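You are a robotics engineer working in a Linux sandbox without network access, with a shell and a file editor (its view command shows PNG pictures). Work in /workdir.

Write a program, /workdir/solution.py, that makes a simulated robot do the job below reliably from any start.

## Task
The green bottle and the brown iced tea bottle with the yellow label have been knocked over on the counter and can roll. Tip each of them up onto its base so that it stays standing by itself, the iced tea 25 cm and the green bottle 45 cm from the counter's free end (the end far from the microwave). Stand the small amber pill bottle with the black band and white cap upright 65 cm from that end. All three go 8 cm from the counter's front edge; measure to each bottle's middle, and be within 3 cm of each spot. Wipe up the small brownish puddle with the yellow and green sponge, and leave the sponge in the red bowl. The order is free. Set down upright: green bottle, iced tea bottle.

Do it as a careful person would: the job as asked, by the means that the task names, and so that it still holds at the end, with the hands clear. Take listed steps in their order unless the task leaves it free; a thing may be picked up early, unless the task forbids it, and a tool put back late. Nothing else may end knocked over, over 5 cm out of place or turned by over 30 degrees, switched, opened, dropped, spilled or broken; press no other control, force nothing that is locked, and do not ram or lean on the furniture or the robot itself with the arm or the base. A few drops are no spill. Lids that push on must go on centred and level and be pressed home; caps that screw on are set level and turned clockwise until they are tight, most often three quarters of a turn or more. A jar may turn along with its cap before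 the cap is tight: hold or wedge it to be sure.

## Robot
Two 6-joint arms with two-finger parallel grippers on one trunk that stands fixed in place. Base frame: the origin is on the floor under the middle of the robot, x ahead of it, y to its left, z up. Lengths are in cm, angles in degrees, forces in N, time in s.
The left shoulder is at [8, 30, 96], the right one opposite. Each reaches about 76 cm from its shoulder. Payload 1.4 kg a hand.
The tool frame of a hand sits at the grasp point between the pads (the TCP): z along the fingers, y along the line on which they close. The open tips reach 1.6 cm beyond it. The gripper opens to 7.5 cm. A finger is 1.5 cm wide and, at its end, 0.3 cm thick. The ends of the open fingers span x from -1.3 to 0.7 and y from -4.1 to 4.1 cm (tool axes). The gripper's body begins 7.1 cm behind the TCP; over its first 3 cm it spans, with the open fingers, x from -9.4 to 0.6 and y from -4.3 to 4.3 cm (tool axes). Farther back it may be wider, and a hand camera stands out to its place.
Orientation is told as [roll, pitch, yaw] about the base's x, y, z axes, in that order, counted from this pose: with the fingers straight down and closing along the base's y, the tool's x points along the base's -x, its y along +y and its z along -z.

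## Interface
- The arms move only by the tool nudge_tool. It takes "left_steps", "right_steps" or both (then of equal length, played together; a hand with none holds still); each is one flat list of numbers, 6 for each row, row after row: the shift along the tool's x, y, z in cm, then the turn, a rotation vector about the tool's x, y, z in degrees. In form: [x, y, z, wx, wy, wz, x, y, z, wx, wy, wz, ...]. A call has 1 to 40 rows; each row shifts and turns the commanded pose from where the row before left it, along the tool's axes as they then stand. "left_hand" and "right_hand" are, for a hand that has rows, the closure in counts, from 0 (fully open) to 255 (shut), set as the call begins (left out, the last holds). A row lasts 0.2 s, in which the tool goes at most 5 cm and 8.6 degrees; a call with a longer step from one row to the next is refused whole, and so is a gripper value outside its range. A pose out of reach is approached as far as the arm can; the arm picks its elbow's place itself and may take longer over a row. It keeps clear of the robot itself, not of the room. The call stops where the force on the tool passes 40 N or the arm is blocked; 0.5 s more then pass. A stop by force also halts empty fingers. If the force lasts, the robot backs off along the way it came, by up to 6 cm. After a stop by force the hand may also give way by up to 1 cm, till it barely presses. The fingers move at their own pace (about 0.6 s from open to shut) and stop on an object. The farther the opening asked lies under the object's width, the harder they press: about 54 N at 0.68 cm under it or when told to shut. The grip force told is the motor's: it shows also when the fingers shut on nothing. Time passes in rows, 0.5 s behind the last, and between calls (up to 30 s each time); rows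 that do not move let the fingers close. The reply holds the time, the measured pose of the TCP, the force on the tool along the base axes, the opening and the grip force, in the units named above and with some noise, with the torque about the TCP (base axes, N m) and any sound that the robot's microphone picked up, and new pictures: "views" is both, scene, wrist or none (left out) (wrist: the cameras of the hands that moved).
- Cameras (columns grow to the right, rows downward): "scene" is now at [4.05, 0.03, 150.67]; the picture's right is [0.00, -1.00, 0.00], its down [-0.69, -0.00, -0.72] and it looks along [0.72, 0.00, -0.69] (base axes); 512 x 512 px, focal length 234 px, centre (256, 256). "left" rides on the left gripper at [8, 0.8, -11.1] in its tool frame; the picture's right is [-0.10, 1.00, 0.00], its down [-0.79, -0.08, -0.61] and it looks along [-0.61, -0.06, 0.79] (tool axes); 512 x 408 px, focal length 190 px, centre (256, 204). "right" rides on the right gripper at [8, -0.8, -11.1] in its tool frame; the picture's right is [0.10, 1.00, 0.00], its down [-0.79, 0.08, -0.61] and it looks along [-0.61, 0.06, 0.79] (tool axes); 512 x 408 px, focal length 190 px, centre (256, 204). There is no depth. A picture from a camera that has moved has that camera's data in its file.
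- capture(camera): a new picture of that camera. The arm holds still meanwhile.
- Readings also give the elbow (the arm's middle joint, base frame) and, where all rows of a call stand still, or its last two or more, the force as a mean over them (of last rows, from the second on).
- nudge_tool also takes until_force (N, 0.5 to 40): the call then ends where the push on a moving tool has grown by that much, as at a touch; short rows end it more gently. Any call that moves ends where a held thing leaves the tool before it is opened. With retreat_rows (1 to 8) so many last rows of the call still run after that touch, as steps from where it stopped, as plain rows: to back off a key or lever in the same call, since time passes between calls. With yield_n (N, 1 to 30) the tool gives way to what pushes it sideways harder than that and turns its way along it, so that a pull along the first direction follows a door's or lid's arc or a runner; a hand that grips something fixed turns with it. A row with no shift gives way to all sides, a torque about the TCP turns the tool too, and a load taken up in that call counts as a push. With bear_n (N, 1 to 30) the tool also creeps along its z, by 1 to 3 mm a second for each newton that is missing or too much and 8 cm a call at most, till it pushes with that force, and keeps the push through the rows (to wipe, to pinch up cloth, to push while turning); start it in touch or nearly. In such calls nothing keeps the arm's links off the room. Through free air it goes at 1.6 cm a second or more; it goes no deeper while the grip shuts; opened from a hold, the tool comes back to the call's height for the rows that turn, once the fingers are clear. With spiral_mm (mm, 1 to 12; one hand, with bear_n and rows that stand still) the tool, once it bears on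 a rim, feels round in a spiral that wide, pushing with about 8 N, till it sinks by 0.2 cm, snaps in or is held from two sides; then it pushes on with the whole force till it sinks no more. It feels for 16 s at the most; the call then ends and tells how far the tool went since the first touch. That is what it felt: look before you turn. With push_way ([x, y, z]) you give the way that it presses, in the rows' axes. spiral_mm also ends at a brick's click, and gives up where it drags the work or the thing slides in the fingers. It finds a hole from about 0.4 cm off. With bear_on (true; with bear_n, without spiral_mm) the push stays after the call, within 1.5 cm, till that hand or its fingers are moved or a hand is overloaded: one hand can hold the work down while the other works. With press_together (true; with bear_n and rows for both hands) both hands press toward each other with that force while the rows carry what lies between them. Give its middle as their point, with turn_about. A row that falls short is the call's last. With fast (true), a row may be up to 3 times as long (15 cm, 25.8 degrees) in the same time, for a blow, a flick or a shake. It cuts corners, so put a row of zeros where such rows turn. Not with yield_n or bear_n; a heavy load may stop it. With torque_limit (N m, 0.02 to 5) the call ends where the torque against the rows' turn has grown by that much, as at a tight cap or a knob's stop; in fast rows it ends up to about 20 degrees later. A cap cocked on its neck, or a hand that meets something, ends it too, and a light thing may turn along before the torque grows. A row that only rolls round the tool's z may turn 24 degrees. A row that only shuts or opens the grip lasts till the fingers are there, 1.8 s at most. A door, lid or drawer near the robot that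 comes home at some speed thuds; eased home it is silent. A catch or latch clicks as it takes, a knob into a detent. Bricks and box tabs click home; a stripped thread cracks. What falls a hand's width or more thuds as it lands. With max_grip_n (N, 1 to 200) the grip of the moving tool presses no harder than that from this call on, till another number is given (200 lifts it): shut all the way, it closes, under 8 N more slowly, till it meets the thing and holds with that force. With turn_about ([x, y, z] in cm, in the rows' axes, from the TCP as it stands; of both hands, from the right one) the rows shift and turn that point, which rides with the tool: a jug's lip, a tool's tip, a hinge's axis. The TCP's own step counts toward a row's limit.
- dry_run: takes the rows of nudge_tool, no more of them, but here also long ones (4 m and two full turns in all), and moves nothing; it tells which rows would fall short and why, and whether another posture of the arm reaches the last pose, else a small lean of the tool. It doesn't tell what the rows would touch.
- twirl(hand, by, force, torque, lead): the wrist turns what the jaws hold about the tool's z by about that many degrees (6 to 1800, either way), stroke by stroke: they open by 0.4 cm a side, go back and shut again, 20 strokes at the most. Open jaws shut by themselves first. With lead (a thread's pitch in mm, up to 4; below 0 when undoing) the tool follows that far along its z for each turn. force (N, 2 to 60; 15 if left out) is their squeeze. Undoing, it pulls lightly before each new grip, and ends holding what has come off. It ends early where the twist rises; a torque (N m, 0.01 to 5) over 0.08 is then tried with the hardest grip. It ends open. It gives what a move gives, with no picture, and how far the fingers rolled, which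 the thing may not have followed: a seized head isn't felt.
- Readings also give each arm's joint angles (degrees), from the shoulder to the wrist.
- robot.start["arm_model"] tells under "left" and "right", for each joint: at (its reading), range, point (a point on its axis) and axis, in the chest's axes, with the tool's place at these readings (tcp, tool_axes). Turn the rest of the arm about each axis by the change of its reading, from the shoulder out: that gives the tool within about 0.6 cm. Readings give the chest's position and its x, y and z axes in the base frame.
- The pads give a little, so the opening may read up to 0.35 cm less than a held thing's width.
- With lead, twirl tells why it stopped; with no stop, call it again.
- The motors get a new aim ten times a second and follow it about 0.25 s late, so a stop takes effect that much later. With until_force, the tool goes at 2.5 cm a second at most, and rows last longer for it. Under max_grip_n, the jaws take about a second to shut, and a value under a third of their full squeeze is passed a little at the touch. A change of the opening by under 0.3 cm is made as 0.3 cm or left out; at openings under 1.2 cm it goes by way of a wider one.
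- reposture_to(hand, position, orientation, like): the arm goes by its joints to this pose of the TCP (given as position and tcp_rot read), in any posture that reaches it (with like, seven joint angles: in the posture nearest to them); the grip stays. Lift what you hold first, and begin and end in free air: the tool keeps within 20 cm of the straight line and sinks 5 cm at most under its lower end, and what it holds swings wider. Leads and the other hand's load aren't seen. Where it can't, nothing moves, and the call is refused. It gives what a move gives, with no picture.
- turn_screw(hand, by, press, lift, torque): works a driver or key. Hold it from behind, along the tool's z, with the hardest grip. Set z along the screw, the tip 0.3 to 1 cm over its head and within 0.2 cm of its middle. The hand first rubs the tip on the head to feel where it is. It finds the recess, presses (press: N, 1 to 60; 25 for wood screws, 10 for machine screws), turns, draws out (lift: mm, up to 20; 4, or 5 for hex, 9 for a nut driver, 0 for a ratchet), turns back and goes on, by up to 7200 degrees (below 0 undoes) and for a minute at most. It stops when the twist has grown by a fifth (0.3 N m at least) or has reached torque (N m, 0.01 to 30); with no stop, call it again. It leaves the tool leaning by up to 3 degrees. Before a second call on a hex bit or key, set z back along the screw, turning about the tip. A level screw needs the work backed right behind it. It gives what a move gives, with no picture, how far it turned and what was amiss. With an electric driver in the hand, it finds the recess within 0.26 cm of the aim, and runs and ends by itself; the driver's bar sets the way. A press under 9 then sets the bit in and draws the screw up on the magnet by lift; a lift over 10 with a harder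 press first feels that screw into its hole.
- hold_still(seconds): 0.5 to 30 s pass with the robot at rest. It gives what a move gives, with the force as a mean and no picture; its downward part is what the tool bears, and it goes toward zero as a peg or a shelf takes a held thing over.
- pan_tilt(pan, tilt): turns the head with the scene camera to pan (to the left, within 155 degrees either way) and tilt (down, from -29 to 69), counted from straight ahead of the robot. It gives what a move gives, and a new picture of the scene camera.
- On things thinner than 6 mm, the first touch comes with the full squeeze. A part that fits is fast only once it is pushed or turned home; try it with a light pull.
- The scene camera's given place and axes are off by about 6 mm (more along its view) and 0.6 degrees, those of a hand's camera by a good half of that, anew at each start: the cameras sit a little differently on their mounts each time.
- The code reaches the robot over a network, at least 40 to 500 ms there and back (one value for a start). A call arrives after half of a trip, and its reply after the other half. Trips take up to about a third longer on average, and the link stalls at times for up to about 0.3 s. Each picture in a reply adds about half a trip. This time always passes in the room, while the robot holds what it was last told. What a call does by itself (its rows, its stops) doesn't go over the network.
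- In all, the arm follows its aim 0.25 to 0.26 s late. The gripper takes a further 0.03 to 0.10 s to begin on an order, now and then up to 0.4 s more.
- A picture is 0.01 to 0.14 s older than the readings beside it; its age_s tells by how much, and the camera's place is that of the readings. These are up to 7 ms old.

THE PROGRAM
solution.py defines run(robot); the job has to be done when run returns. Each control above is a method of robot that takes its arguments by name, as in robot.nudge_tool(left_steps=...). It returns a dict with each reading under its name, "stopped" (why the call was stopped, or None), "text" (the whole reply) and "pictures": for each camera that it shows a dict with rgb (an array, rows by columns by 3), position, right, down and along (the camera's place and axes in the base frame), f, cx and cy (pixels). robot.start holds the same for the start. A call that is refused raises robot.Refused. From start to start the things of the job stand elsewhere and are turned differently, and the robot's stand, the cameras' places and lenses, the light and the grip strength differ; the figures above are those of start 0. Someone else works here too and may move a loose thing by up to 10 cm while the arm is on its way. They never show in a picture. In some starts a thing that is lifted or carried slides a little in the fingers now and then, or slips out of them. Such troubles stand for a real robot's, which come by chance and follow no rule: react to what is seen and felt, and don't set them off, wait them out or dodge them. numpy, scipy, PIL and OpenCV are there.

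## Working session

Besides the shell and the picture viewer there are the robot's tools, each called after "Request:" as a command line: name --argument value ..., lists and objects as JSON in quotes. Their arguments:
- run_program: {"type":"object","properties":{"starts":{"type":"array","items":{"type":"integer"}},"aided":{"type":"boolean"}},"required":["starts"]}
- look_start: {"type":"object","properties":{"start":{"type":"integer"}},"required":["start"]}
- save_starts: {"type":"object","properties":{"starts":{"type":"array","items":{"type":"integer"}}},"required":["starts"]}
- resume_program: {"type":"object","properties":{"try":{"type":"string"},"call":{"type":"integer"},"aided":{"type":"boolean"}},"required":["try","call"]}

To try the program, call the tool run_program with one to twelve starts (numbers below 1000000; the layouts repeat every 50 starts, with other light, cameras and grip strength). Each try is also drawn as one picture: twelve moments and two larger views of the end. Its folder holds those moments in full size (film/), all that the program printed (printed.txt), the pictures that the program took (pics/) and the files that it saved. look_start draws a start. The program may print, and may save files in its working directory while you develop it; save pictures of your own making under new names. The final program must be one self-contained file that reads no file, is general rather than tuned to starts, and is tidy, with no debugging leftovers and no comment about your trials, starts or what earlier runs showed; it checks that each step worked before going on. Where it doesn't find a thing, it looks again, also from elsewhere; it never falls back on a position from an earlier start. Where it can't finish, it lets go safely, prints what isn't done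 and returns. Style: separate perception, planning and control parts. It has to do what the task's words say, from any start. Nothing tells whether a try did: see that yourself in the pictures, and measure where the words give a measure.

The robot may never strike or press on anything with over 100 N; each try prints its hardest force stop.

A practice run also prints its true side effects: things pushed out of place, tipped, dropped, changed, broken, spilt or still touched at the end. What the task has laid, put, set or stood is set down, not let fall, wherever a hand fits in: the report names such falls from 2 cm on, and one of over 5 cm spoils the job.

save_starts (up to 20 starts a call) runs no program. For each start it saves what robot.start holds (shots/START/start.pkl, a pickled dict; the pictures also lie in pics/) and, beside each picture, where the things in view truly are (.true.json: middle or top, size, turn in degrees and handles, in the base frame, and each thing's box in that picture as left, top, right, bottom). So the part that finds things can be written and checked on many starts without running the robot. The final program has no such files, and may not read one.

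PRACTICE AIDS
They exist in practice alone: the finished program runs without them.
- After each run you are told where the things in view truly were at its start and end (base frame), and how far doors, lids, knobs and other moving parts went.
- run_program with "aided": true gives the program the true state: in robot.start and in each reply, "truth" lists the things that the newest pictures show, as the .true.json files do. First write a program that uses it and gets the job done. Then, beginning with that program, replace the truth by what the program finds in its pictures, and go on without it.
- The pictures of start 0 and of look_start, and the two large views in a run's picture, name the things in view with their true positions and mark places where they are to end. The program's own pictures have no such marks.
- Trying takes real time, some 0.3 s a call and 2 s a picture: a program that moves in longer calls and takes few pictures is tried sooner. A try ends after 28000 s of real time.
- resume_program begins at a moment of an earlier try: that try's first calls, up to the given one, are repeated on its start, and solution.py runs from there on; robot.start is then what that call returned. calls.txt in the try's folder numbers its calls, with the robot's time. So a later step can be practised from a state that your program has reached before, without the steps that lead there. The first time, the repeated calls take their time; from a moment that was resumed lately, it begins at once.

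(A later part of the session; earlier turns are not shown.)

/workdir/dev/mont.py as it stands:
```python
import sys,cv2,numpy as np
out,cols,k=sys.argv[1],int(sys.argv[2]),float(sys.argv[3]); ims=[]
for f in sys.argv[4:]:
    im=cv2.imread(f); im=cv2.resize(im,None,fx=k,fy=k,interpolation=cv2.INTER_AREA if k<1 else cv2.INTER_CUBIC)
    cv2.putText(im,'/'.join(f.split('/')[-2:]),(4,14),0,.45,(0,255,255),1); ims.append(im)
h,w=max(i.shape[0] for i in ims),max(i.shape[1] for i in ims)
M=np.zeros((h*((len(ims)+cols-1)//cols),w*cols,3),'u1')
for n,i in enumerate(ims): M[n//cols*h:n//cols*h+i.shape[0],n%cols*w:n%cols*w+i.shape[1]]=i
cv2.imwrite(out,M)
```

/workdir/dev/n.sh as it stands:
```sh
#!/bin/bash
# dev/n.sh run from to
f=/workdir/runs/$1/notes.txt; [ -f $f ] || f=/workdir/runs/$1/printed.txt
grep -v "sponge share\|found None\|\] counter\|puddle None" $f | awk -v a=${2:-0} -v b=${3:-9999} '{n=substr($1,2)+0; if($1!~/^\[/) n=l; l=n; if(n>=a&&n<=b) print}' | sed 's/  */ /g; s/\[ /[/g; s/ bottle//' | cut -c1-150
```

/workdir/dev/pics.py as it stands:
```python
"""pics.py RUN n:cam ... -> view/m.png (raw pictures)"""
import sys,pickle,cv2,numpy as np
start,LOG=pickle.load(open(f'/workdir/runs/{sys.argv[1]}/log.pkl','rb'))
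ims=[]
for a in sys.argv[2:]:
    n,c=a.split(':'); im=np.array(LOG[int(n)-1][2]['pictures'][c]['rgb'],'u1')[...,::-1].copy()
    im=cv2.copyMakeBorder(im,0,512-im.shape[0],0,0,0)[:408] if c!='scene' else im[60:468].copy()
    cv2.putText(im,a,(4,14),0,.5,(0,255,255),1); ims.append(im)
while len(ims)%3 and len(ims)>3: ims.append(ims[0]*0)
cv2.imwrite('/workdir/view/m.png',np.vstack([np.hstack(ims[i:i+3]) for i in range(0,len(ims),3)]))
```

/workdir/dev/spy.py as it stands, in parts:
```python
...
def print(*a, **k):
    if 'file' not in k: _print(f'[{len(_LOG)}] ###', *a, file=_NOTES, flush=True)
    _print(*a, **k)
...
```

Request:
run_program --starts '[284,141,145,121,132,137,149,142,105,147,119,122]' --aided true

```text
start 284: the program ran to its end; ended at 983 s after 340 calls; force stops 0; side effects: none; picture: runs/019_start284/film.png
truly, at the start (base frame, cm): pill bottle middle [57.5, 15.0, 98.6], turned 0.0 degrees; counter top top [68.5, 7.0, 92.5], turned 0.0 degrees; green bottle middle [54.7, -13.4, 95.2], turned -88.0 degrees; iced tea bottle middle [44.2, -32.1, 95.8], turned -87.0 degrees; sponge middle [44.8, 20.5, 94.1]; red bowl middle [75.8, 9.1, 95.5], turned -111.0 degrees; lid middle [34.5, -32.6, 95.8], turned -87.0 degrees; pill bottle cap middle [57.5, 15.0, 104.4], turned 0.0 degrees; second counter drawer middle [55.3, 33.0, 77.3], slid to 0.0 (shut 0.0, open 40.0); green bottle cap middle [47.6, -13.4, 95.2], turned -88.0 degrees; top counter drawer middle [55.3, -27.0, 77.3], slid to 0.0 (shut 0.0, open 40.0)
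truly, at the end (base frame, cm): pill bottle middle [41.4, 4.6, 98.6], turned -24.0 degrees; counter top top [68.5, 7.0, 92.5], turned 0.0 degrees; green bottle middle [41.9, -14.9, 99.9], turned 101.0 degrees; iced tea bottle middle [41.4, -35.8, 102.6], turned -170.0 degrees; sponge middle [52.9, 23.4, 95.8]; red bowl middle [75.8, 9.1, 95.5], turned -111.0 degrees; lid middle [41.4, -35.8, 112.4], turned -170.0 degrees
truly, parts that move: second counter drawer slides from 0 (shut) to 400 (open) mm: 0 at the start, 0 to 0 on the way, 0 at the end; top counter drawer slides from 0 (shut) to 400 (open) mm: 0 at the start, 0 to 0 on the way, 0 at the end
Starting over with the sponge: the fingers have missed the sponge
Not done: the puddle is not wiped up, and the sponge is not put away

start 141: the program ran to its end; ended at 509 s after 182 calls; force stops 0; side effects: none; picture: runs/019_start141/film.png
truly, at the start (base frame, cm): pill bottle middle [57.5, 5.0, 98.6], turned 0.0 degrees; counter top top [68.5, -3.0, 92.5], turned 0.0 degrees; green bottle middle [54.7, -23.4, 95.2], turned -88.0 degrees; iced tea bottle middle [44.2, -42.1, 95.8], turned -87.0 degrees; sponge middle [39.8, 26.4, 94.1]; red bowl middle [76.9, -7.0, 95.5], turned -165.0 degrees; lid middle [34.5, -42.6, 95.8], turned -87.0 degrees; green bottle cap middle [47.6, -23.4, 95.2], turned -88.0 degrees; second counter drawer middle [55.3, 23.0, 77.3], slid to 0.0 (shut 0.0, open 40.0); pill bottle cap middle [57.5, 5.0, 104.4], turned 0.0 degrees; top counter drawer middle [55.3, -37.0, 77.3], slid to 0.0 (shut 0.0, open 40.0)
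truly, at the end (base frame, cm): pill bottle middle [40.4, -4.3, 98.6], turned 4.0 degrees; counter top top [68.5, -3.0, 92.5], turned 0.0 degrees; green bottle middle [41.2, -24.9, 99.9], turned 94.0 degrees; iced tea bottle middle [41.5, -44.5, 102.6], turned 100.0 degrees; sponge middle [75.5, -6.6, 96.7]; red bowl middle [76.4, -6.8, 95.5], turned -160.0 degrees; lid middle [41.5, -44.5, 112.4], turned 100.0 degrees
truly, parts that move: second counter drawer slides from 0 (shut) to 400 (open) mm: 0 at the start, 0 to 0 on the way, 0 at the end; top counter drawer slides from 0 (shut) to 400 (open) mm: 0 at the start, 0 to 0 on the way, 0 at the end; soup can ring pull turns from 0 (shut) to 90 (open) degrees: -0 at the start, -0 to -0 on the way, -0 at the end; middle counter drawer slides from 0 (shut) to 400 (open) mm: 0 at the start, 0 to 0 on the way, 0 at the end
Starting over with the green bottle: the green bottle has slipped from the fingers
Starting over with the green bottle: the green bottle has slipped from the fingers
The job is done.

start 145: the program ran to its end; ended at 451 s after 158 calls; force stops 0; side effects: none; picture: runs/019_start145/film.png
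truly, at the start (base frame, cm): pill bottle middle [57.5, 25.0, 98.6], turned 0.0 degrees; counter top top [68.5, 17.0, 92.5], turned 0.0 degrees; green bottle middle [54.7, -3.4, 95.2], turned -88.0 degrees; iced tea bottle middle [44.2, -22.1, 95.8], turned -87.0 degrees; sponge middle [37.1, 28.7, 94.1]; red bowl middle [70.0, 28.6, 95.5], turned -91.0 degrees; lid middle [34.5, -22.6, 95.8], turned -87.0 degrees; pill bottle cap middle [57.5, 25.0, 104.4], turned 0.0 degrees; second counter drawer middle [55.3, 43.0, 77.3], slid to 0.0 (shut 0.0, open 40.0); green bottle cap middle [47.6, -3.4, 95.2], turned -88.0 degrees
truly, at the end (base frame, cm): pill bottle middle [40.6, 14.9, 98.6], turned -17.0 degrees; counter top top [68.5, 17.0, 92.5], turned 0.0 degrees; green bottle middle [41.5, -4.5, 99.9], turned 152.0 degrees; iced tea bottle middle [41.6, -24.9, 102.6], turned -132.0 degrees; sponge middle [70.0, 28.7, 96.3]; red bowl middle [70.0, 28.6, 95.5], turned -91.0 degrees
truly, parts that move: second counter drawer slides from 0 (shut) to 400 (open) mm: 0 at the start, 0 to 0 on the way, 0 at the end; top counter drawer slides from 0 (shut) to 400 (open) mm: 0 at the start, 0 to 0 on the way, 0 at the end; middle counter drawer slides from 0 (shut) to 400 (open) mm: 0 at the start, 0 to 0 on the way, 0 at the end
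The job is done.

start 121: the program ran to its end; ended at 663 s after 251 calls; force stops 0; side effects: none; picture: runs/019_start121/film.png
truly, at the start (base frame, cm): pill bottle middle [52.5, 30.0, 98.6], turned 0.0 degrees; counter top top [63.5, 22.0, 92.5], turned 0.0 degrees; green bottle middle [49.7, 1.6, 95.2], turned -88.0 degrees; iced tea bottle middle [39.2, -17.1, 95.8], turned -87.0 degrees; sponge middle [42.1, 41.3, 94.1]; red bowl middle [70.3, 39.9, 95.5], turned 32.0 degrees; pill bottle cap middle [52.5, 30.0, 104.4], turned 0.0 degrees; lid middle [29.5, -17.6, 95.8], turned -87.0 degrees; green bottle cap middle [42.6, 1.6, 95.2], turned -88.0 degrees; second counter drawer middle [50.3, 48.0, 77.3], slid to 0.0 (shut 0.0, open 40.0)
truly, at the end (base frame, cm): pill bottle middle [36.6, 20.1, 98.6], turned -132.0 degrees; counter top top [63.5, 22.0, 92.5], turned 0.0 degrees; green bottle middle [36.4, 0.2, 99.9], turned 65.0 degrees; iced tea bottle middle [35.8, -19.2, 102.6], turned -123.0 degrees; sponge middle [70.3, 39.9, 96.4]; red bowl middle [70.3, 39.9, 95.5], turned 32.0 degrees
truly, parts that move: second counter drawer slides from 0 (shut) to 400 (open) mm: 0 at the start, 0 to 0 on the way, 0 at the end; top counter drawer slides from 0 (shut) to 400 (open) mm: 0 at the start, 0 to 0 on the way, 0 at the end; middle counter drawer slides from 0 (shut) to 400 (open) mm: 0 at the start, 0 to 0 on the way, 0 at the end
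Starting over with the sponge: the fingers have missed the sponge
Starting over with the sponge: the left hand did not arrive
The job is done.

start 132: the program ran to its end; ended at 430 s after 153 calls; force stops 0; side effects: none; picture: runs/019_start132/film.png
truly, at the start (base frame, cm): pill bottle middle [52.5, 10.0, 98.6], turned 0.0 degrees; counter top top [63.5, 2.0, 92.5], turned 0.0 degrees; green bottle middle [49.7, -18.4, 95.2], turned -88.0 degrees; iced tea bottle middle [39.2, -37.1, 95.8], turned -87.0 degrees; sponge middle [33.9, 22.0, 94.1]; red bowl middle [76.2, 9.7, 95.5], turned 124.0 degrees; lid middle [29.5, -37.6, 95.8], turned -87.0 degrees; pill bottle cap middle [52.5, 10.0, 104.4], turned 0.0 degrees; second counter drawer middle [50.3, 28.0, 77.3], slid to 0.0 (shut 0.0, open 40.0); green bottle cap middle [42.6, -18.4, 95.2], turned -88.0 degrees; top counter drawer middle [50.3, -32.0, 77.3], slid to 0.0 (shut 0.0, open 40.0)
truly, at the end (base frame, cm): pill bottle middle [36.0, -0.9, 98.6], turned -1.0 degrees; counter top top [63.5, 2.0, 92.5], turned 0.0 degrees; green bottle middle [36.8, -20.5, 99.9], turned 139.0 degrees; iced tea bottle middle [36.1, -41.2, 102.6], turned -179.0 degrees; sponge middle [76.5, 9.8, 96.5]; red bowl middle [76.2, 9.7, 95.5], turned 123.0 degrees; lid middle [36.1, -41.2, 112.4], turned -179.0 degrees; soup can middle [45.0, 75.4, 97.6], turned -10.0 degrees
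truly, parts that move: second counter drawer slides from 0 (shut) to 400 (open) mm: 0 at the start, 0 to 0 on the way, 0 at the end; top counter drawer slides from 0 (shut) to 400 (open) mm: 0 at the start, 0 to 0 on the way, 0 at the end; soup can ring pull turns from 0 (shut) to 90 (open) degrees: -0 at the start, -0 to -0 on the way, -0 at the end; middle counter drawer slides from 0 (shut) to 400 (open) mm: 0 at the start, 0 to 0 on the way, 0 at the end
The job is done.

start 137: the program ran to its end; ended at 412 s after 157 calls; force stops 0; side effects: none; picture: runs/019_start137/film.png
truly, at the start (base frame, cm): pill bottle middle [57.5, 5.0, 98.6], turned 0.0 degrees; counter top top [68.5, -3.0, 92.5], turned 0.0 degrees; green bottle middle [54.7, -23.4, 95.2], turned -88.0 degrees; iced tea bottle middle [44.2, -42.1, 95.8], turned -87.0 degrees; sponge middle [37.8, 7.9, 94.1]; red bowl middle [78.0, -3.6, 95.5], turned 127.0 degrees; lid middle [34.5, -42.6, 95.8], turned -87.0 degrees; green bottle cap middle [47.6, -23.4, 95.2], turned -88.0 degrees; second counter drawer middle [55.3, 23.0, 77.3], slid to 0.0 (shut 0.0, open 40.0); pill bottle cap middle [57.5, 5.0, 104.4], turned 0.0 degrees; top counter drawer middle [55.3, -37.0, 77.3], slid to 0.0 (shut 0.0, open 40.0)
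truly, at the end (base frame, cm): pill bottle middle [41.1, -3.5, 98.6], turned 67.0 degrees; counter top top [68.5, -3.0, 92.5], turned 0.0 degrees; green bottle middle [41.8, -23.6, 99.9], turned 131.0 degrees; iced tea bottle middle [41.7, -44.5, 102.6], turned -174.0 degrees; sponge middle [77.8, -3.8, 96.5]; red bowl middle [78.0, -3.6, 95.5], turned 127.0 degrees; lid middle [41.7, -44.5, 112.4], turned -174.0 degrees
truly, parts that move: second counter drawer slides from 0 (shut) to 400 (open) mm: 0 at the start, 0 to 0 on the way, 0 at the end; top counter drawer slides from 0 (shut) to 400 (open) mm: 0 at the start, 0 to 0 on the way, 0 at the end; soup can ring pull turns from 0 (shut) to 90 (open) degrees: -0 at the start, -0 to -0 on the way, -0 at the end
The job is done.

start 149: the program ran to its end; ended at 560 s after 217 calls; force stops 0; side effects: none; picture: runs/019_start149/film.png
truly, at the start (base frame, cm): pill bottle middle [57.5, 5.0, 98.6], turned 0.0 degrees; counter top top [68.5, -3.0, 92.5], turned 0.0 degrees; green bottle middle [54.7, -23.4, 95.2], turned -88.0 degrees; iced tea bottle middle [44.2, -42.1, 95.8], turned -87.0 degrees; sponge middle [41.3, 10.8, 94.1]; red bowl middle [78.4, -6.6, 95.5], turned -19.0 degrees; lid middle [34.5, -42.6, 95.8], turned -87.0 degrees; green bottle cap middle [47.6, -23.4, 95.2], turned -88.0 degrees; pill bottle cap middle [57.5, 5.0, 104.4], turned 0.0 degrees; second counter drawer middle [55.3, 23.0, 77.3], slid to 0.0 (shut 0.0, open 40.0); top counter drawer middle [55.3, -37.0, 77.3], slid to 0.0 (shut 0.0, open 40.0)
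truly, at the end (base frame, cm): pill bottle middle [40.8, -4.4, 98.6], turned -16.0 degrees; counter top top [68.5, -3.0, 92.5], turned 0.0 degrees; green bottle middle [41.3, -24.9, 99.9], turned 123.0 degrees; iced tea bottle middle [41.4, -44.5, 102.6], turned 155.0 degrees; sponge middle [78.3, -6.5, 96.3]; red bowl middle [78.4, -6.6, 95.5], turned -20.0 degrees; lid middle [41.4, -44.5, 112.4], turned 155.0 degrees
truly, parts that move: second counter drawer slides from 0 (shut) to 400 (open) mm: 0 at the start, 0 to 0 on the way, 0 at the end; top counter drawer slides from 0 (shut) to 400 (open) mm: 0 at the start, 0 to 0 on the way, 0 at the end; soup can ring pull turns from 0 (shut) to 90 (open) degrees: -0 at the start, -0 to -0 on the way, -0 at the end
Starting over with the iced tea bottle: the iced tea bottle cannot get to its place in this grip
Starting over with the sponge: the fingers have missed the sponge
The job is done.

start 142: the program ran to its end; ended at 407 s after 155 calls; force stops 0; side effects: none; picture: runs/019_start142/film.png
truly, at the start (base frame, cm): pill bottle middle [57.5, 20.0, 98.6], turned 0.0 degrees; counter top top [68.5, 12.0, 92.5], turned 0.0 degrees; green bottle middle [54.7, -8.4, 95.2], turned -88.0 degrees; iced tea bottle middle [44.2, -27.1, 95.8], turned -87.0 degrees; sponge middle [39.6, 44.5, 94.1]; red bowl middle [81.4, 23.0, 95.5], turned -141.0 degrees; lid middle [34.5, -27.6, 95.8], turned -87.0 degrees; pill bottle cap middle [57.5, 20.0, 104.4], turned 0.0 degrees; second counter drawer middle [55.3, 38.0, 77.3], slid to 0.0 (shut 0.0, open 40.0); green bottle cap middle [47.6, -8.4, 95.2], turned -88.0 degrees
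truly, at the end (base frame, cm): pill bottle middle [40.8, 10.5, 98.6], turned -10.0 degrees; counter top top [68.5, 12.0, 92.5], turned 0.0 degrees; green bottle middle [41.3, -9.3, 99.9], turned 143.0 degrees; iced tea bottle middle [41.7, -30.5, 102.6], turned -157.0 degrees; sponge middle [81.4, 23.0, 96.3]; red bowl middle [81.4, 23.0, 95.5], turned -141.0 degrees; lid middle [41.7, -30.5, 112.4], turned -157.0 degrees
truly, parts that move: second counter drawer slides from 0 (shut) to 400 (open) mm: 0 at the start, 0 to 0 on the way, 0 at the end; top counter drawer slides from 0 (shut) to 400 (open) mm: 0 at the start, 0 to 0 on the way, 0 at the end
The job is done.

start 105: the program ran to its end; ended at 696 s after 264 calls; force stops 0; side effects: pill bottle tipped; picture: runs/019_start105/film.png
truly, at the start (base frame, cm): pill bottle middle [57.5, 25.0, 98.6], turned 0.0 degrees; counter top top [68.5, 17.0, 92.5], turned 0.0 degrees; green bottle middle [54.7, -3.4, 95.2], turned -88.0 degrees; iced tea bottle middle [44.2, -22.1, 95.8], turned -87.0 degrees; sponge middle [41.1, 37.6, 94.1]; red bowl middle [79.9, 18.6, 95.5], turned -54.0 degrees; lid middle [34.5, -22.6, 95.8], turned -87.0 degrees; pill bottle cap middle [57.5, 25.0, 104.4], turned 0.0 degrees; second counter drawer middle [55.3, 43.0, 77.3], slid to 0.0 (shut 0.0, open 40.0); green bottle cap middle [47.6, -3.4, 95.2], turned -88.0 degrees
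truly, at the end (base frame, cm): pill bottle middle [42.0, 12.1, 95.0], turned 42.0 degrees; counter top top [68.5, 17.0, 92.5], turned 0.0 degrees; green bottle middle [41.6, -4.6, 99.9], turned 147.0 degrees; iced tea bottle middle [41.7, -25.4, 102.6], turned -149.0 degrees; sponge middle [65.0, 3.9, 95.8]; red bowl middle [79.9, 18.6, 95.5], turned -54.0 degrees
truly, parts that move: second counter drawer slides from 0 (shut) to 400 (open) mm: 0 at the start, 0 to 0 on the way, 0 at the end; top counter drawer slides from 0 (shut) to 400 (open) mm: 0 at the start, 0 to 0 on the way, 0 at the end; middle counter drawer slides from 0 (shut) to 400 (open) mm: 0 at the start, 0 to 0 on the way, 0 at the end
Starting over with the sponge: the fingers have missed the sponge
Starting over with the sponge: the left hand did not arrive
Starting over with the sponge: the fingers have missed the sponge
Starting over with the sponge: the left hand did not arrive
Not done: the pill bottle does not stand on its spot; the puddle is not wiped up, and the sponge is not put away

start 147: the program ran to its end; ended at 532 s after 194 calls; force stops 0; side effects: none; picture: runs/019_start147/film.png
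truly, at the start (base frame, cm): pill bottle middle [57.5, 5.0, 98.6], turned 0.0 degrees; counter top top [68.5, -3.0, 92.5], turned 0.0 degrees; green bottle middle [54.7, -23.4, 95.2], turned -88.0 degrees; iced tea bottle middle [44.2, -42.1, 95.8], turned -87.0 degrees; sponge middle [38.6, 32.0, 94.1]; red bowl middle [73.7, 6.8, 95.5], turned -138.0 degrees; lid middle [34.5, -42.6, 95.8], turned -87.0 degrees; green bottle cap middle [47.6, -23.4, 95.2], turned -88.0 degrees; second counter drawer middle [55.3, 23.0, 77.3], slid to 0.0 (shut 0.0, open 40.0); pill bottle cap middle [57.5, 5.0, 104.4], turned 0.0 degrees; top counter drawer middle [55.3, -37.0, 77.3], slid to 0.0 (shut 0.0, open 40.0)
truly, at the end (base frame, cm): pill bottle middle [40.8, -4.7, 98.6], turned 20.0 degrees; counter top top [68.5, -3.0, 92.5], turned 0.0 degrees; green bottle middle [41.4, -24.7, 99.9], turned 121.0 degrees; iced tea bottle middle [41.4, -45.1, 102.6], turned -170.0 degrees; sponge middle [72.5, 6.1, 96.8]; red bowl middle [73.7, 6.8, 95.5], turned -138.0 degrees; lid middle [41.4, -45.1, 112.4], turned -170.0 degrees
truly, parts that move: second counter drawer slides from 0 (shut) to 400 (open) mm: 0 at the start, 0 to 0 on the way, 0 at the end; top counter drawer slides from 0 (shut) to 400 (open) mm: 0 at the start, 0 to 0 on the way, 0 at the end; soup can ring pull turns from 0 (shut) to 90 (open) degrees: -0 at the start, -0 to -0 on the way, -0 at the end; middle counter drawer slides from 0 (shut) to 400 (open) mm: 0 at the start, 0 to 0 on the way, 0 at the end
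The job is done.

start 119: the program ran to its end; ended at 454 s after 172 calls; force stops 0; side effects: none; picture: runs/019_start119/film.png
truly, at the start (base frame, cm): pill bottle middle [57.5, 25.0, 98.6], turned 0.0 degrees; counter top top [68.5, 17.0, 92.5], turned 0.0 degrees; green bottle middle [54.7, -3.4, 95.2], turned -88.0 degrees; iced tea bottle middle [44.2, -22.1, 95.8], turned -87.0 degrees; sponge middle [37.7, 50.1, 94.1]; red bowl middle [78.1, 21.7, 95.5], turned 30.0 degrees; lid middle [34.5, -22.6, 95.8], turned -87.0 degrees; pill bottle cap middle [57.5, 25.0, 104.4], turned 0.0 degrees; green bottle cap middle [47.6, -3.4, 95.2], turned -88.0 degrees; second counter drawer middle [55.3, 43.0, 77.3], slid to 0.0 (shut 0.0, open 40.0)
truly, at the end (base frame, cm): pill bottle middle [40.8, 15.5, 98.6], turned 5.0 degrees; counter top top [68.5, 17.0, 92.5], turned 0.0 degrees; green bottle middle [41.6, -3.9, 99.9], turned 166.0 degrees; iced tea bottle middle [42.1, -24.7, 102.6], turned 137.0 degrees; sponge middle [77.6, 21.5, 96.6]; red bowl middle [78.1, 21.7, 95.5], turned 29.0 degrees
truly, parts that move: second counter drawer slides from 0 (shut) to 400 (open) mm: 0 at the start, 0 to 0 on the way, 0 at the end; top counter drawer slides from 0 (shut) to 400 (open) mm: 0 at the start, 0 to 0 on the way, 0 at the end; middle counter drawer slides from 0 (shut) to 400 (open) mm: 0 at the start, 0 to 0 on the way, 0 at the end
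Starting over with the green bottle: the green bottle has slipped from the fingers
The job is done.

start 122: the program ran to its end; ended at 412 s after 167 calls; force stops 0; side effects: none; picture: runs/019_start122/film.png
truly, at the start (base frame, cm): pill bottle middle [57.5, 25.0, 98.6], turned 0.0 degrees; counter top top [68.5, 17.0, 92.5], turned 0.0 degrees; green bottle middle [54.7, -3.4, 95.2], turned -88.0 degrees; iced tea bottle middle [44.2, -22.1, 95.8], turned -87.0 degrees; sponge middle [41.8, 44.3, 94.1]; red bowl middle [80.4, 28.1, 95.5], turned -96.0 degrees; lid middle [34.5, -22.6, 95.8], turned -87.0 degrees; pill bottle cap middle [57.5, 25.0, 104.4], turned 0.0 degrees; second counter drawer middle [55.3, 43.0, 77.3], slid to 0.0 (shut 0.0, open 40.0); green bottle cap middle [47.6, -3.4, 95.2], turned -88.0 degrees
truly, at the end (base frame, cm): pill bottle middle [41.2, 14.4, 98.6], turned 1.0 degrees; counter top top [68.5, 17.0, 92.5], turned 0.0 degrees; green bottle middle [41.4, -5.1, 99.9], turned 148.0 degrees; iced tea bottle middle [41.4, -25.0, 102.6], turned -130.0 degrees; sponge middle [80.4, 28.0, 96.3]; red bowl middle [80.5, 28.1, 95.5], turned -97.0 degrees
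truly, parts that move: second counter drawer slides from 0 (shut) to 400 (open) mm: 0 at the start, 0 to 0 on the way, 0 at the end; top counter drawer slides from 0 (shut) to 400 (open) mm: 0 at the start, 0 to 0 on the way, 0 at the end; middle counter drawer slides from 0 (shut) to 400 (open) mm: 0 at the start, 0 to 0 on the way, 0 at the end
Starting over with the sponge: the fingers have missed the sponge
The job is done.
```

```bash
cd /workdir/dev; for s in 284 105 121 149 122; do echo "== $s"; ./n.sh 019_start$s 70 | grep "grasp\|gripped\|###\|found sponge\|puddle\|aim" | grep -v "puddle \[[56]" | awk '!/aim/{if(a)print a; a=""; print} /aim/{a=$0}' | cut -c1-100 | head -48; done
```

```text
== 284
[76] found sponge 0.85 [12.17 81.01 1.55] [0. 0. 1.]
[76] grasp green right 1.99 [45.53 -17.47 99.07] [0.62 -0.54 -0.57]
[81] aim 1.87 [42.4 -16.52 98.91] [0.67 -0.47 -0.57]
[85] gripped 5.30 [0.01 -0. -0.29]
[98] found sponge 0.86 [12.17 80.99 1.55] [0. 0. 1.]
[98] grasp green right 1.98 [45.66 -16.95 99.07] [0.63 -0.53 -0.57]
[103] aim 1.99 [42.36 -16. 98.96] [0.64 -0.51 -0.57]
[107] gripped 5.37 [-0.08 -0.1 0.2 ]
[120] found sponge 0.85 [12.16 81. 1.55] [0. 0. 1.]
[120] grasp green right 1.99 [45.56 -17.07 99.07] [0.63 -0.53 -0.57]
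[125] aim 1.89 [42.29 -16.16 99.03] [0.59 -0.56 -0.57]
[129] gripped 5.17 [0.18 -0.08 0.2 ]
[142] found sponge 0.86 [12.17 81. 1.55] [0. 0. 1.]
[142] grasp green right 1.99 [45.34 -17.21 99.07] [0.62 -0.53 -0.57]
[147] aim 1.88 [42.56 -16.63 98.99] [0.67 -0.47 -0.57]
[153] gripped 5.30 [0.16 0.12 -0.02]
[167] found sponge 0.85 [12.16 81. 1.55] [0. 0. 1.]
[167] grasp green right 1.99 [45.29 -16.53 99.07] [0.63 -0.52 -0.57]
[172] aim 1.99 [42.21 -15.89 99. ] [0.67 -0.47 -0.57]
[176] gripped 5.34 [0.07 -0. -0.22]
[191] found sponge 0.86 [12.15 81. 1.55] [0. 0. 1.]
[191] grasp green right 1.80 [45.51 -16.97 99.04] [0.6 -0.47 -0.64]
[196] aim 1.96 [42.45 -16.14 99.04] [0.61 -0.46 -0.64]
[201] gripped 5.30 [0.05 0.04 -0.18]
[214] found sponge 0.86 [12.16 81. 1.55] [0. 0. 1.]
[214] grasp green right 1.79 [45.52 -16.94 99.04] [0.61 -0.47 -0.64]
[219] aim 1.96 [42.53 -16.08 99.02] [0.62 -0.45 -0.64]
[224] gripped 5.20 [0.21 0.12 0.01]
[238] found sponge 0.85 [12.16 81. 1.55] [0. 0. 1.]
[238] grasp iced tea right 1.91 [45.8 -32.85 95.44] [0.42 0.01 -0.91]
[240] aim 1.74 [45.92 -32.7 95.41] [0.42 0.01 -0.91]
[244] gripped 6.32 [-0. 0.07 -0.15]
[262] found sponge 0.85 [12.16 80.98 1.55] [0. 0. 1.]
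[262] grasp pill left 1.90 [59.46 14.8 101.3 ] [0.79 0.36 -0.5 ]
[264] aim 1.90 [59.46 14.8 101.3 ] [0.79 0.36 -0.5 ]
[271] gripped 5.00 [0.15 0.01 -0.04]
[286] found sponge 0.85 [12.16 80.96 1.55] [0. 0. 1.]
[286] grasp sponge left 0.73 [45.94 18.22 95.3 ] [0.08 -0.71 -0.7 ]
[291] aim 1.00 [45.66 18.22 95.3 ] [0.03 -0.72 -0.7 ]
[298] gripped 2.58 [0.28 0.04 -0.33]
[298] ### Starting over with the sponge: the fingers have missed the sponge
[302] found sponge 0.71 [12.5 80.19 3. ] [-0.97 0.25 -0. ]
[307] aim 0.83 [46.4 18.65 98.2 ] [0.13 -0.71 -0.7 ]
[312] found sponge 0.72 [14.59 79.83 3. ] [-0.86 -0.51 -0. ]
[317] aim 1.95 [48.3 19.04 97.6 ] [0.36 -0.61 -0.71]
[324] found sponge 0.68 [17.87 81.59 3. ] [-0.79 -0.61 -0. ]
[329] aim 1.95 [51.63 20.88 97.6 ] [0.43 -0.56 -0.71]
[340] found sponge 0.68 [20.43 84. 3. ] [-0.63 -0.78 -0. ]
== 105
[78] found sponge 0.90 [8.22 87.2 1.55] [0. 0. 1.]
[78] grasp sponge left 1.68 [40.48 39.11 94.7 ] [0.1 0.7 -0.71]
[84] aim 1.41 [40.44 39.12 94.7 ] [0.11 0.7 -0.71]
[89] gripped 2.48 [-0.17 0.13 -0.05]
[89] ### Starting over with the sponge: the fingers have missed the sponge
[93] found sponge 0.63 [7.08 86.98 3. ] [-0.84 0.54 -0. ]
[100] aim 1.95 [38.84 36.74 97.6 ] [0.37 0.6 -0.71]
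[108] found sponge 0.64 [10.07 84.98 3. ] [-0.76 0.65 -0. ]
[114] aim 1.95 [41.72 34.73 97.6 ] [0.43 0.56 -0.71]
[121] found sponge 0.53 [12.97 82.38 3. ] [-0.62 0.79 -0. ]
[121] puddle [49.33 26.16 89.86 0. ]
[127] aim 1.95 [44.44 32.33 97.6 ] [0.5 0.5 -0.71]
[135] found sponge 0.59 [15.32 79.65 3. ] [-0.56 0.83 -0. ]
[141] aim 1.87 [46.93 29.65 97.6 ] [0.54 0.45 -0.71]
[149] found sponge 0.62 [17.57 77.01 3. ] [-0.54 0.84 -0. ]
[154] aim 1.67 [49.17 26.72 97.6 ] [0.58 0.41 -0.71]
[163] found sponge 0.62 [19.48 74.18 3. ] [-0.47 0.88 -0. ]
[170] aim 1.56 [51.14 23.96 97.6 ] [0.61 0.36 -0.71]
[177] found sponge 0.58 [21.37 71.15 3. ] [-0.42 0.91 -0. ]
[182] aim 1.45 [52.96 20.89 97.6 ] [0.63 0.33 -0.71]
[189] found sponge 0.57 [22.87 68.19 3. ] [-0.35 0.94 -0. ]
[194] aim 1.43 [54.4 17.93 97.6 ] [0.59 0.25 -0.77]
[206] ### Starting over with the sponge: the left hand did not arrive
[211] found sponge 0.89 [26.19 60.95 1.55] [0. 0. 1.]
[215] grasp sponge left -0.45 [55.37 9.61 95.3 ] [0.58 0.11 -0.81]
[222] aim 0.36 [55.08 9.93 95.3 ] [0.59 0.06 -0.81]
[228] gripped 2.53 [0.07 -0.08 0.14]
[228] ### Starting over with the sponge: the fingers have missed the sponge
[232] found sponge 0.48 [26.58 60.09 3. ] [-0.17 0.98 -0. ]
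[232] found sponge 0.48 [26.58 60.09 3. ] [-0.17 0.98 -0. ]
[234] found sponge 0.63 [26.88 61.1 3. ] [-0.31 0.95 -0. ]
[241] aim 1.15 [56.31 9.73 98.2 ] [0.65 0.08 -0.75]
[254] ### Starting over with the sponge: the left hand did not arrive
[260] found sponge 0.59 [32.18 53.7 3. ] [0.02 -1. 0. ]
[264] ### Not done: the pill does not stand on its spot; the puddle is not wiped up, and the sponge 
== 121
[78] found sponge 0.84 [13.91 85.21 1.55] [0. 0. 1.]
[78] grasp sponge left 1.08 [42.32 40.73 95.3 ] [0.37 -0.46 -0.81]
[86] aim 1.07 [42.3 40.72 95.3 ] [0.38 -0.45 -0.81]
[89] gripped 2.43 [0.36 0.12 -0.11]
[89] ### Starting over with the sponge: the fingers have missed the sponge
[93] found sponge 0.74 [14.32 86.15 3. ] [-0.93 -0.37 -0. ]
[93] puddle [44.67 25.96 89.24 0. ]
[99] aim 0.46 [43.6 39.87 98.2 ] [0.4 -0.43 -0.81]
[107] found sponge 0.76 [16.52 86.63 3. ] [-0.91 -0.42 -0. ]
[107] puddle [26.33 27.31 89.53 0. ]
[113] aim 0.56 [45.84 40.39 98.2 ] [0.41 -0.42 -0.81]
[118] found sponge 0.81 [14.17 94.13 3. ] [-0.92 -0.39 -0. ]
[118] puddle [49.56 25.51 89.29 0. ]
[123] aim 0.36 [41.71 51.5 98.2 ] [-0.07 0.59 -0.81]
[132] found sponge 0.82 [13.08 98.75 3. ] [-0.92 -0.39 -0. ]
[132] puddle [48.11 25.46 89.28 0. ]
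[136] aim 1.06 [41.69 54.41 98.2 ] [-0.03 0.59 -0.81]
[148] found sponge 0.58 [16.34 99.86 3. ] [-0.96 0.28 -0. ]
[148] puddle [47.89 25.41 89.32 0. ]
[153] aim 1.60 [44.46 55.42 97.6 ] [0.11 0.56 -0.82]
[167] ### Starting over with the sponge: the left hand did not arrive
[171] found sponge 0.82 [21.11 98.8 1.55] [0. 0. 1.]
[171] puddle [47. 25.41 89.31 0. ]
[171] grasp sponge left 1.20 [49.54 54.3 94.7 ] [0.13 0.56 -0.82]
[177] aim 1.60 [49.54 54.24 94.7 ] [0.13 0.56 -0.82]
[180] gripped 3.48 [0.08 0.04 0.53]
[229] found sponge 0.85 [11.16 99.98 1.55] [0. 0. 1.]
[229] grasp sponge left 1.70 [39.59 55.5 94.7 ] [0.77 0.02 -0.64]
[233] aim 1.70 [39.69 55.5 94.7 ] [0.77 0.02 -0.64]
[235] gripped 4.01 [0.32 -0.15 0.23]
[251] found sponge 0.46 [44.62 85.57 1.55] [0. 0. 1.]
[251] ### The job is done.
== 149
[83] found sponge 0.82 [8.54 80.65 1.55] [0. 0. 1.]
[83] grasp sponge left 1.86 [43.14 11.1 94.7 ] [0.54 0.46 -0.71]
[89] aim 1.81 [42.99 11.08 94.7 ] [0.54 0.46 -0.71]
[93] gripped 3.97 [0.09 0.08 0.19]
[143] found sponge 0.84 [11.87 90.04 1.55] [0. 0. 1.]
[143] grasp iced tea right 1.36 [51.04 -14.66 102.9 ] [0.96 -0.12 -0.26]
[145] aim 1.36 [51.04 -14.66 102.9 ] [0.96 -0.12 -0.26]
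[153] gripped 6.47 [0.03 -0.12 -0.09]
[169] found sponge 0.84 [11.88 90.09 1.55] [0. 0. 1.]
[169] grasp sponge right -2.99 [46.48 17.45 95.3 ] [0.13 0.82 -0.56]
[180] aim -2.80 [46.24 17.47 95.3 ] [0.17 0.75 -0.63]
[183] gripped 2.90 [0.19 -0.08 0.73]
[183] ### Starting over with the sponge: the fingers have missed the sponge
[188] found sponge 0.85 [11.98 90.09 1.55] [0. 0. 1.]
[188] grasp sponge right -3.01 [46.5 17.45 95.3 ] [0.16 0.76 -0.63]
[195] aim -2.50 [46.5 17.45 95.3 ] [0.14 0.76 -0.63]
[202] gripped 3.28 [0.37 0.03 0.64]
[217] found sponge 0.48 [50.12 63.23 1.55] [0. 0. 1.]
[217] ### The job is done.
== 122
[76] found sponge 0.84 [8.81 94.1 1.55] [0. 0. 1.]
[76] grasp sponge left 1.95 [41.69 43.18 94.7 ] [0.68 -0.19 -0.71]
[81] aim 1.95 [41.75 43.14 94.7 ] [0.68 -0.19 -0.71]
[84] gripped 4.00 [0.27 0.06 0.1 ]
[133] found sponge 0.84 [8.19 90.26 1.55] [0. 0. 1.]
[133] grasp sponge left -0.52 [38.1 39.35 94.7 ] [0.94 -0.01 -0.34]
[135] aim -0.51 [38.05 39.32 94.7 ] [0.94 0.01 -0.34]
[139] gripped 1.51 [0.45 -0.03 0.96]
[139] ### Starting over with the sponge: the fingers have missed the sponge
[143] found sponge 0.84 [8.58 90.09 1.55] [0. 0. 1.]
[143] grasp sponge left -0.67 [38.49 39.1 94.7 ] [0.77 0.01 -0.64]
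[148] aim -0.67 [38.08 39.09 94.7 ] [0.77 0.04 -0.64]
[153] gripped 3.39 [0.06 0.02 -0.18]
[167] found sponge 0.34 [51.78 79.39 1.55] [0. 0. 1.]
[167] ### The job is done.
```

```bash
cd /workdir/dev; export OMP_NUM_THREADS=1; ./n.sh 019_start105 78 90 | grep -v "found\|puddle" | cut -c1-110; sed -n '84,89p' ../runs/019_start105/calls_full.txt | cut -c1-170; sed -n '135,139p' ../runs/019_start122/calls_full.txt | cut -c1-170;  python3 pics.py 019_start105 84:left 89:left; cp ../view/m.png ../view/m1.png;  python3 pics.py 019_start121 86:left 89:left; cp ../view/m.png ../view/m2.png; python3 pics.py 019_start122 135:left 139:left;  python3 mont.py ../view/m3.png 2 0.75 ../view/m1.png ../view/m2.png ../view/m.png; grep "found green" ../runs/019_start284/notes.txt | head -4; ls ../runs/019_start284 | grep fit_0[3-8]
```

```text
[78] grasp sponge left 1.68 [40.48 39.11 94.7 ] [0.1 0.7 -0.71]
[80] look left [0.7 11.1 87.3 73.7 132.2 75.7] [0.59 2.38]
[80] again sponge [0.93 0.9 ]
[80] moved sponge [-0.08 -0.14 0. ] 0.00
[80] aim 1.41 [40.43 38.96 94.7 ] [0.12 0.7 -0.71]
[84] look left [-1.8 14.2 93.8 64. 132.2 72.2] None
[84] again sponge [0.77 0.9 ]
[84] moved sponge [0.01 0.15 0. ] 0.00
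[84] aim 1.41 [40.44 39.12 94.7 ] [0.11 0.7 -0.71]
[89] gripped 2.48 [-0.17 0.13 -0.05]
[89] ### Starting over with the sponge: the fingers have missed the sponge
[84] nudge_tool {'left_steps': 1, 'views': 'both'} t=219.5 p=[41.18, 39.2, 97.25] F=[2.4, -1.3, 1.8] w=7.5 g=0.1 stop=None | ''
[85] nudge_tool {'left_steps': 1} t=222.2 p=[41.05, 39.38, 97.18] F=[-1.5, -0.7, -1.5] w=7.5 g=0.0 stop=None | ''
[86] nudge_tool {'left_steps': 1} t=222.9 p=[41.39, 39.36, 97.64] F=[-3.7, 0.3, -2.2] w=7.5 g=0.1 stop=None | ''
[87] nudge_tool {'left_steps': 5} t=224.5 p=[41.25, 39.55, 95.12] F=[0.5, -0.2, 0.7] w=7.5 g=0.0 stop=None | ''
[88] nudge_tool {'left_steps': 1} t=225.2 p=[41.37, 39.44, 94.38] F=[0.0, -0.8, 2.8] w=7.5 g=0.1 stop=None | ''
[89] nudge_tool {'left_steps': 5, 'max_grip_n': 12, 'left_hand': 255, 'views': 'wrist'} t=230.4 p=[41.11, 39.51, 94.26] F=[-1.3, -0.8, 2.4] w=2.48 g=8.6 stop=None | ''
[135] nudge_tool {'left_steps': 1, 'views': 'both'} t=326.6 p=[35.72, 40.33, 102.45] F=[-0.7, 1.0, 2.0] w=7.48 g=0.1 stop=None | ''
[136] nudge_tool {'left_steps': 1} t=330.2 p=[35.7, 39.8, 101.64] F=[-0.2, 0.9, 0.8] w=7.48 g=0.0 stop=None | ''
[137] nudge_tool {'left_steps': 11} t=333.0 p=[38.32, 40.03, 97.45] F=[4.2, 1.5, 1.3] w=7.48 g=0.1 stop=None | ''
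[138] nudge_tool {'left_steps': 5} t=334.6 p=[38.25, 39.94, 94.58] F=[0.7, -0.9, 3.6] w=7.48 g=0.1 stop=None | ''
[139] nudge_tool {'left_steps': 5, 'max_grip_n': 12, 'left_hand': 255, 'views': 'wrist'} t=340.1 p=[38.72, 39.94, 95.28] F=[-2.9, 0.5, -0.1] w=1.51 g=4.3 stop=None | ''
[8] found green bottle 0.87 [21.59 46.89  2.7 ] [-1.   -0.02  0.  ]
[33] found green bottle 0.95 [10.84 44.12  7.65] [0. 0. 1.]
[56] found green bottle 0.95 [12.06 43.38  7.65] [0. 0. 1.]
[76] found green bottle 0.95 [11.67 43.51  7.65] [0. 0. 1.]
fit_033_11.png
fit_036_12.png
fit_036_13.png
fit_038_14.png
fit_038_15.png
fit_045_16.png
fit_045_17.png
fit_047_18.png
fit_047_19.png
fit_052_20.png
fit_052_21.png
fit_056_22.png
fit_058_23.png
fit_058_24.png
fit_060_25.png
fit_060_26.png
fit_066_27.png
fit_066_28.png
fit_068_29.png
fit_068_30.png
fit_072_31.png
fit_072_32.png
fit_076_33.png
fit_079_34.png
fit_079_35.png
fit_081_36.png
fit_081_37.png
fit_088_38.png
fit_088_39.png
```

View /workdir/view/m3.png

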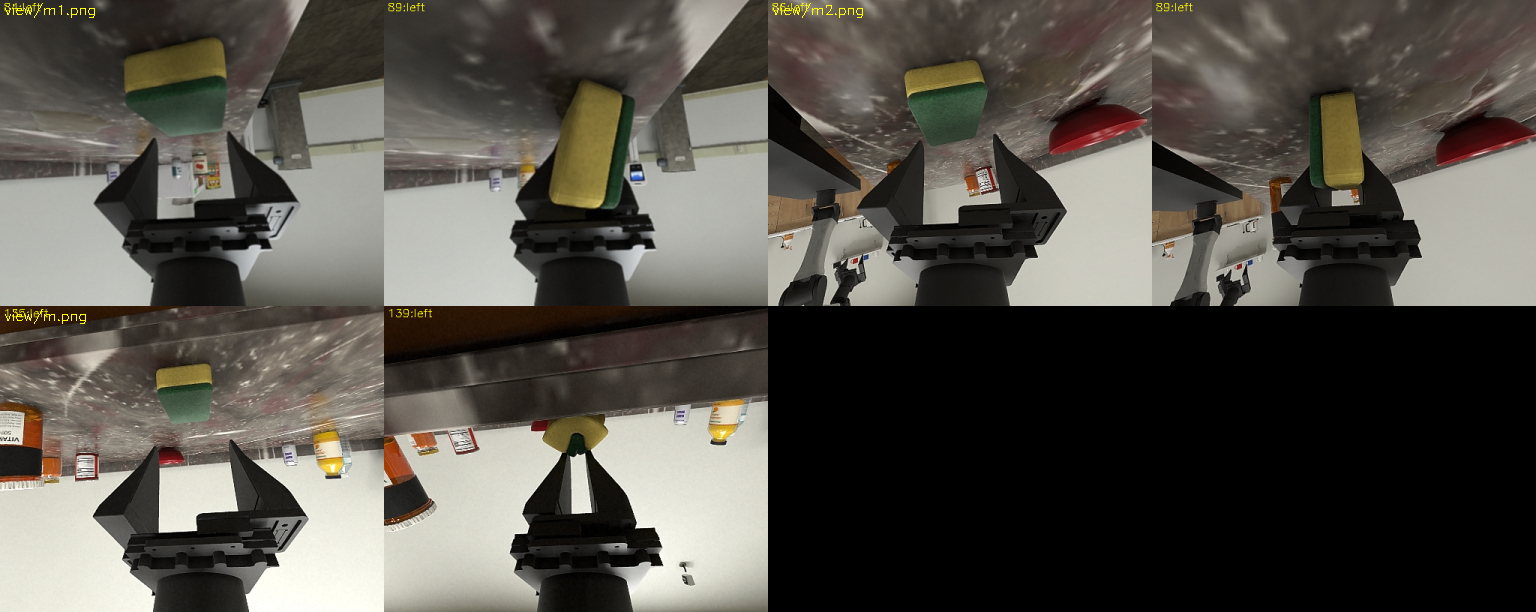

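```bash
cd /workdir/dev; export OMP_NUM_THREADS=1; cat > t_grips.py <<'EOF'
import glob,re,collections,numpy as np
rows=[]
for d in sorted(glob.glob('/workdir/runs/0*')):
    try: L=open(d+'/calls_full.txt').read().split('\n')
    except: continue
    for i,l in enumerate(L):
        m=re.search(r"'max_grip_n': (\d+\.?\d*), '(left|right)_hand': (\d+)",l)
        if m and float(m[1])<25 and int(m[3])>40:
            t=lambda l:float(re.search(r't=([\d.]+)',l)[1])
            w,g=re.search(r'w=([\d.]+) g=([\d.]+)',l).groups()
            w2=re.search(r'w=([\d.]+) g=([\d.]+)',L[min(i+4,len(L)-2)]).groups()
            rows.append((d.split('/')[-1],float(m[1]),int(m[3]),float(w),float(g),float(w2[0]),float(w2[1]),round(t(l)-t(L[i-1]),1)))
by=collections.defaultdict(list)
for r in rows: by[r[1:3]].append(r)
for k,v in by.items():
    a=np.array([r[3:] for r in v]); print(k,len(v),v[0][0],v[-1][0],'pcts w',np.percentile(a[:,0],[5,15,50,85,95]),'g',np.percentile(a[:,1],[5,50,95]),'later',np.percentile(a[:,3],[5,50,95]),'dt',np.percentile(a[:,4],[5,50,95]))
print([r for r in rows if r[3]<3.0])
EOF
python3 t_grips.py; ./n.sh 019_start284 8 58 | grep -v "puddle\|found [sipr]" | cut -c1-110 | head -50
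```

```text
(12.0, 255) 198 008_start8 019_start284 pcts w [2.6395 3.46   3.935  4.21   4.3   ] g [6.9   7.5   8.315] later [0.1 7.5 8.1] dt [3.9   4.4   5.315]
[('010_start21', 12.0, 255, 2.77, 7.5, 7.45, 0.1, 5.8), ('010_start21', 12.0, 255, 2.65, 7.8, 2.65, 8.2, 5.0), ('010_start34', 12.0, 255, 2.72, 7.6, 7.5, 0.1, 5.7), ('010_start5', 12.0, 255, 2.66, 7.5, 7.46, 0.1, 4.9), ('010_start5', 12.0, 255, 0.82, 9.6, 7.49, 0.1, 6.3), ('013_start165', 12.0, 255, 2.48, 10.2, 7.52, 0.0, 5.3), ('014_start34', 12.0, 255, 1.3, 7.9, 7.5, 0.0, 6.5), ('017_start247', 12.0, 255, 0.0, 45.0, 7.49, 0.0, 6.4), ('017_start249', 12.0, 255, 0.0, 44.6, 7.47, 0.1, 6.6), ('018_start255', 12.0, 255, 2.94, 8.2, 7.49, 0.0, 5.5), ('019_start105', 12.0, 255, 2.48, 8.6, 7.5, 0.0, 5.2), ('019_start105', 12.0, 255, 2.53, 7.3, 7.5, 0.0, 4.8), ('019_start121', 12.0, 255, 2.43, 10.6, 7.5, 0.1, 5.5), ('019_start122', 12.0, 255, 1.51, 4.3, 7.5, 0.1, 5.5), ('019_start149', 12.0, 255, 2.9, 7.8, 7.48, 0.1, 4.9), ('019_start284', 12.0, 255, 2.58, 9.5, 7.51, 0.0, 5.1)]
[8] found green 0.87 [21.59 46.89 2.7 ] [-1. -0.02 0. ]
[8] look left [-0.3 4.8 87.4 87.6 89.7 -0.3] [0.95 1.41]
[8] look right [-36.2 1.2 90.6 85. 90.5 -36.1] [1.46 6.14]
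[8] grasp green right 1.99 [56.33 -13.93 94.87] [0.57 0.01 -0.82]
[10] look right [19.8 28.5 62.5 50.2 103.3 18.5] None
[10] again green [0.82 -0.16]
[10] moved green [-0.06 3.41 0.79] 0.07
[10] aim 1.99 [56.27 -10.52 95.66] [0.57 0.01 -0.82]
[12] look right [23.9 34. 54.7 54.5 105.8 21.2] None
[12] again green [0.93 -0.05]
[12] moved green [-0.26 -0.02 0.35] 0.90
[12] aim 1.99 [56. -10.53 96.01] [0.57 0.02 -0.82]
[19] gripped 5.24 [0.03 -0.3 0.12]
[21] look right [23.1 34. 63.3 46.8 105.4 20. ] None
[21] in hand 1194 [0.06 -0.06 0. 0. 0. ] 0.75 0.80
[21] carry 1.00 [41.81 -15.88 98.97] [0.61 -0.55 -0.57]
[24] look right [44.4 16.1 99.9 55.3 140.3 -94.4] None
[24] in hand 1194 [-0.12 -0.06 -0.3 -1.05 0.3 ] 0.41 0.42
[24] carry 1.00 [41.81 -15.88 98.97] [0.61 -0.55 -0.57]
[28] down [0.34 0.11 -0.34] 5.24
[29] look right [44.8 17.4 106.2 46.5 144.4 -93.9] None
[29] in hand 1194 [0.06 -0.18 0. -1.05 0. ] 0.18 0.39
[33] found green 0.95 [10.84 44.12 7.65] [0. 0. 1.]
[33] grasp green right 1.99 [44.71 -16.85 99.07] [0.62 -0.54 -0.57]
[36] look right [51.2 18. 92.5 68.2 142.1 -85.2] None
[36] again green [0.89 -0. ]
[36] moved green [-3.51 1.25 -0.18] 0.00
[36] aim 1.92 [41.22 -15.58 98.89] [0.67 -0.48 -0.57]
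[38] look right [57.6 14. 99.9 67.5 143.3 -82.6] None
[38] again green [0.89 0.42]
[38] moved green [0.04 -0.08 -0.1 ] 0.00
[38] aim 1.99 [41.22 -15.58 98.89] [0.67 -0.48 -0.57]
[42] gripped 5.17 [0.08 -0.01 -0.02]
[45] look right [45.2 9.4 106.3 51.4 139.7 -104. ] None
[45] in hand 1179 [0. 0. 0. 0. 0.] 0.82 0.82
[45] carry 1.00 [41.93 -16. 99.05] [0.61 -0.55 -0.57]
[47] look right [44.8 13.9 99.7 56.6 141.4 -94.3] None
[47] in hand 1179 [0. 0. 0. 0. 0.] 0.77 0.77
[47] carry 1.00 [41.93 -16. 99.05] [0.61 -0.55 -0.57]
[51] down [0.48 -0. -0.43] 5.17
[52] look right [44.2 17.3 106.5 45.7 144.3 -94.9] None
[52] in hand 1179 [0.12 -0.06 0.3 0. -0.6 ] 0.54 0.72
[56] found green 0.95 [12.06 43.38 7.65] [0. 0. 1.]
[56] grasp green right 1.94 [45.92 -17.58 99.04] [0.58 -0.5 -0.64]
[58] look right [48. 16.5 92.6 65.5 137.6 -90.9] None
[58] again green [0.9 -0. ]
[58] moved green [-3.38 1.3 -0.11] 0.00
[58] aim 1.96 [42.54 -16.29 98.93] [0.56 -0.53 -0.64]
```

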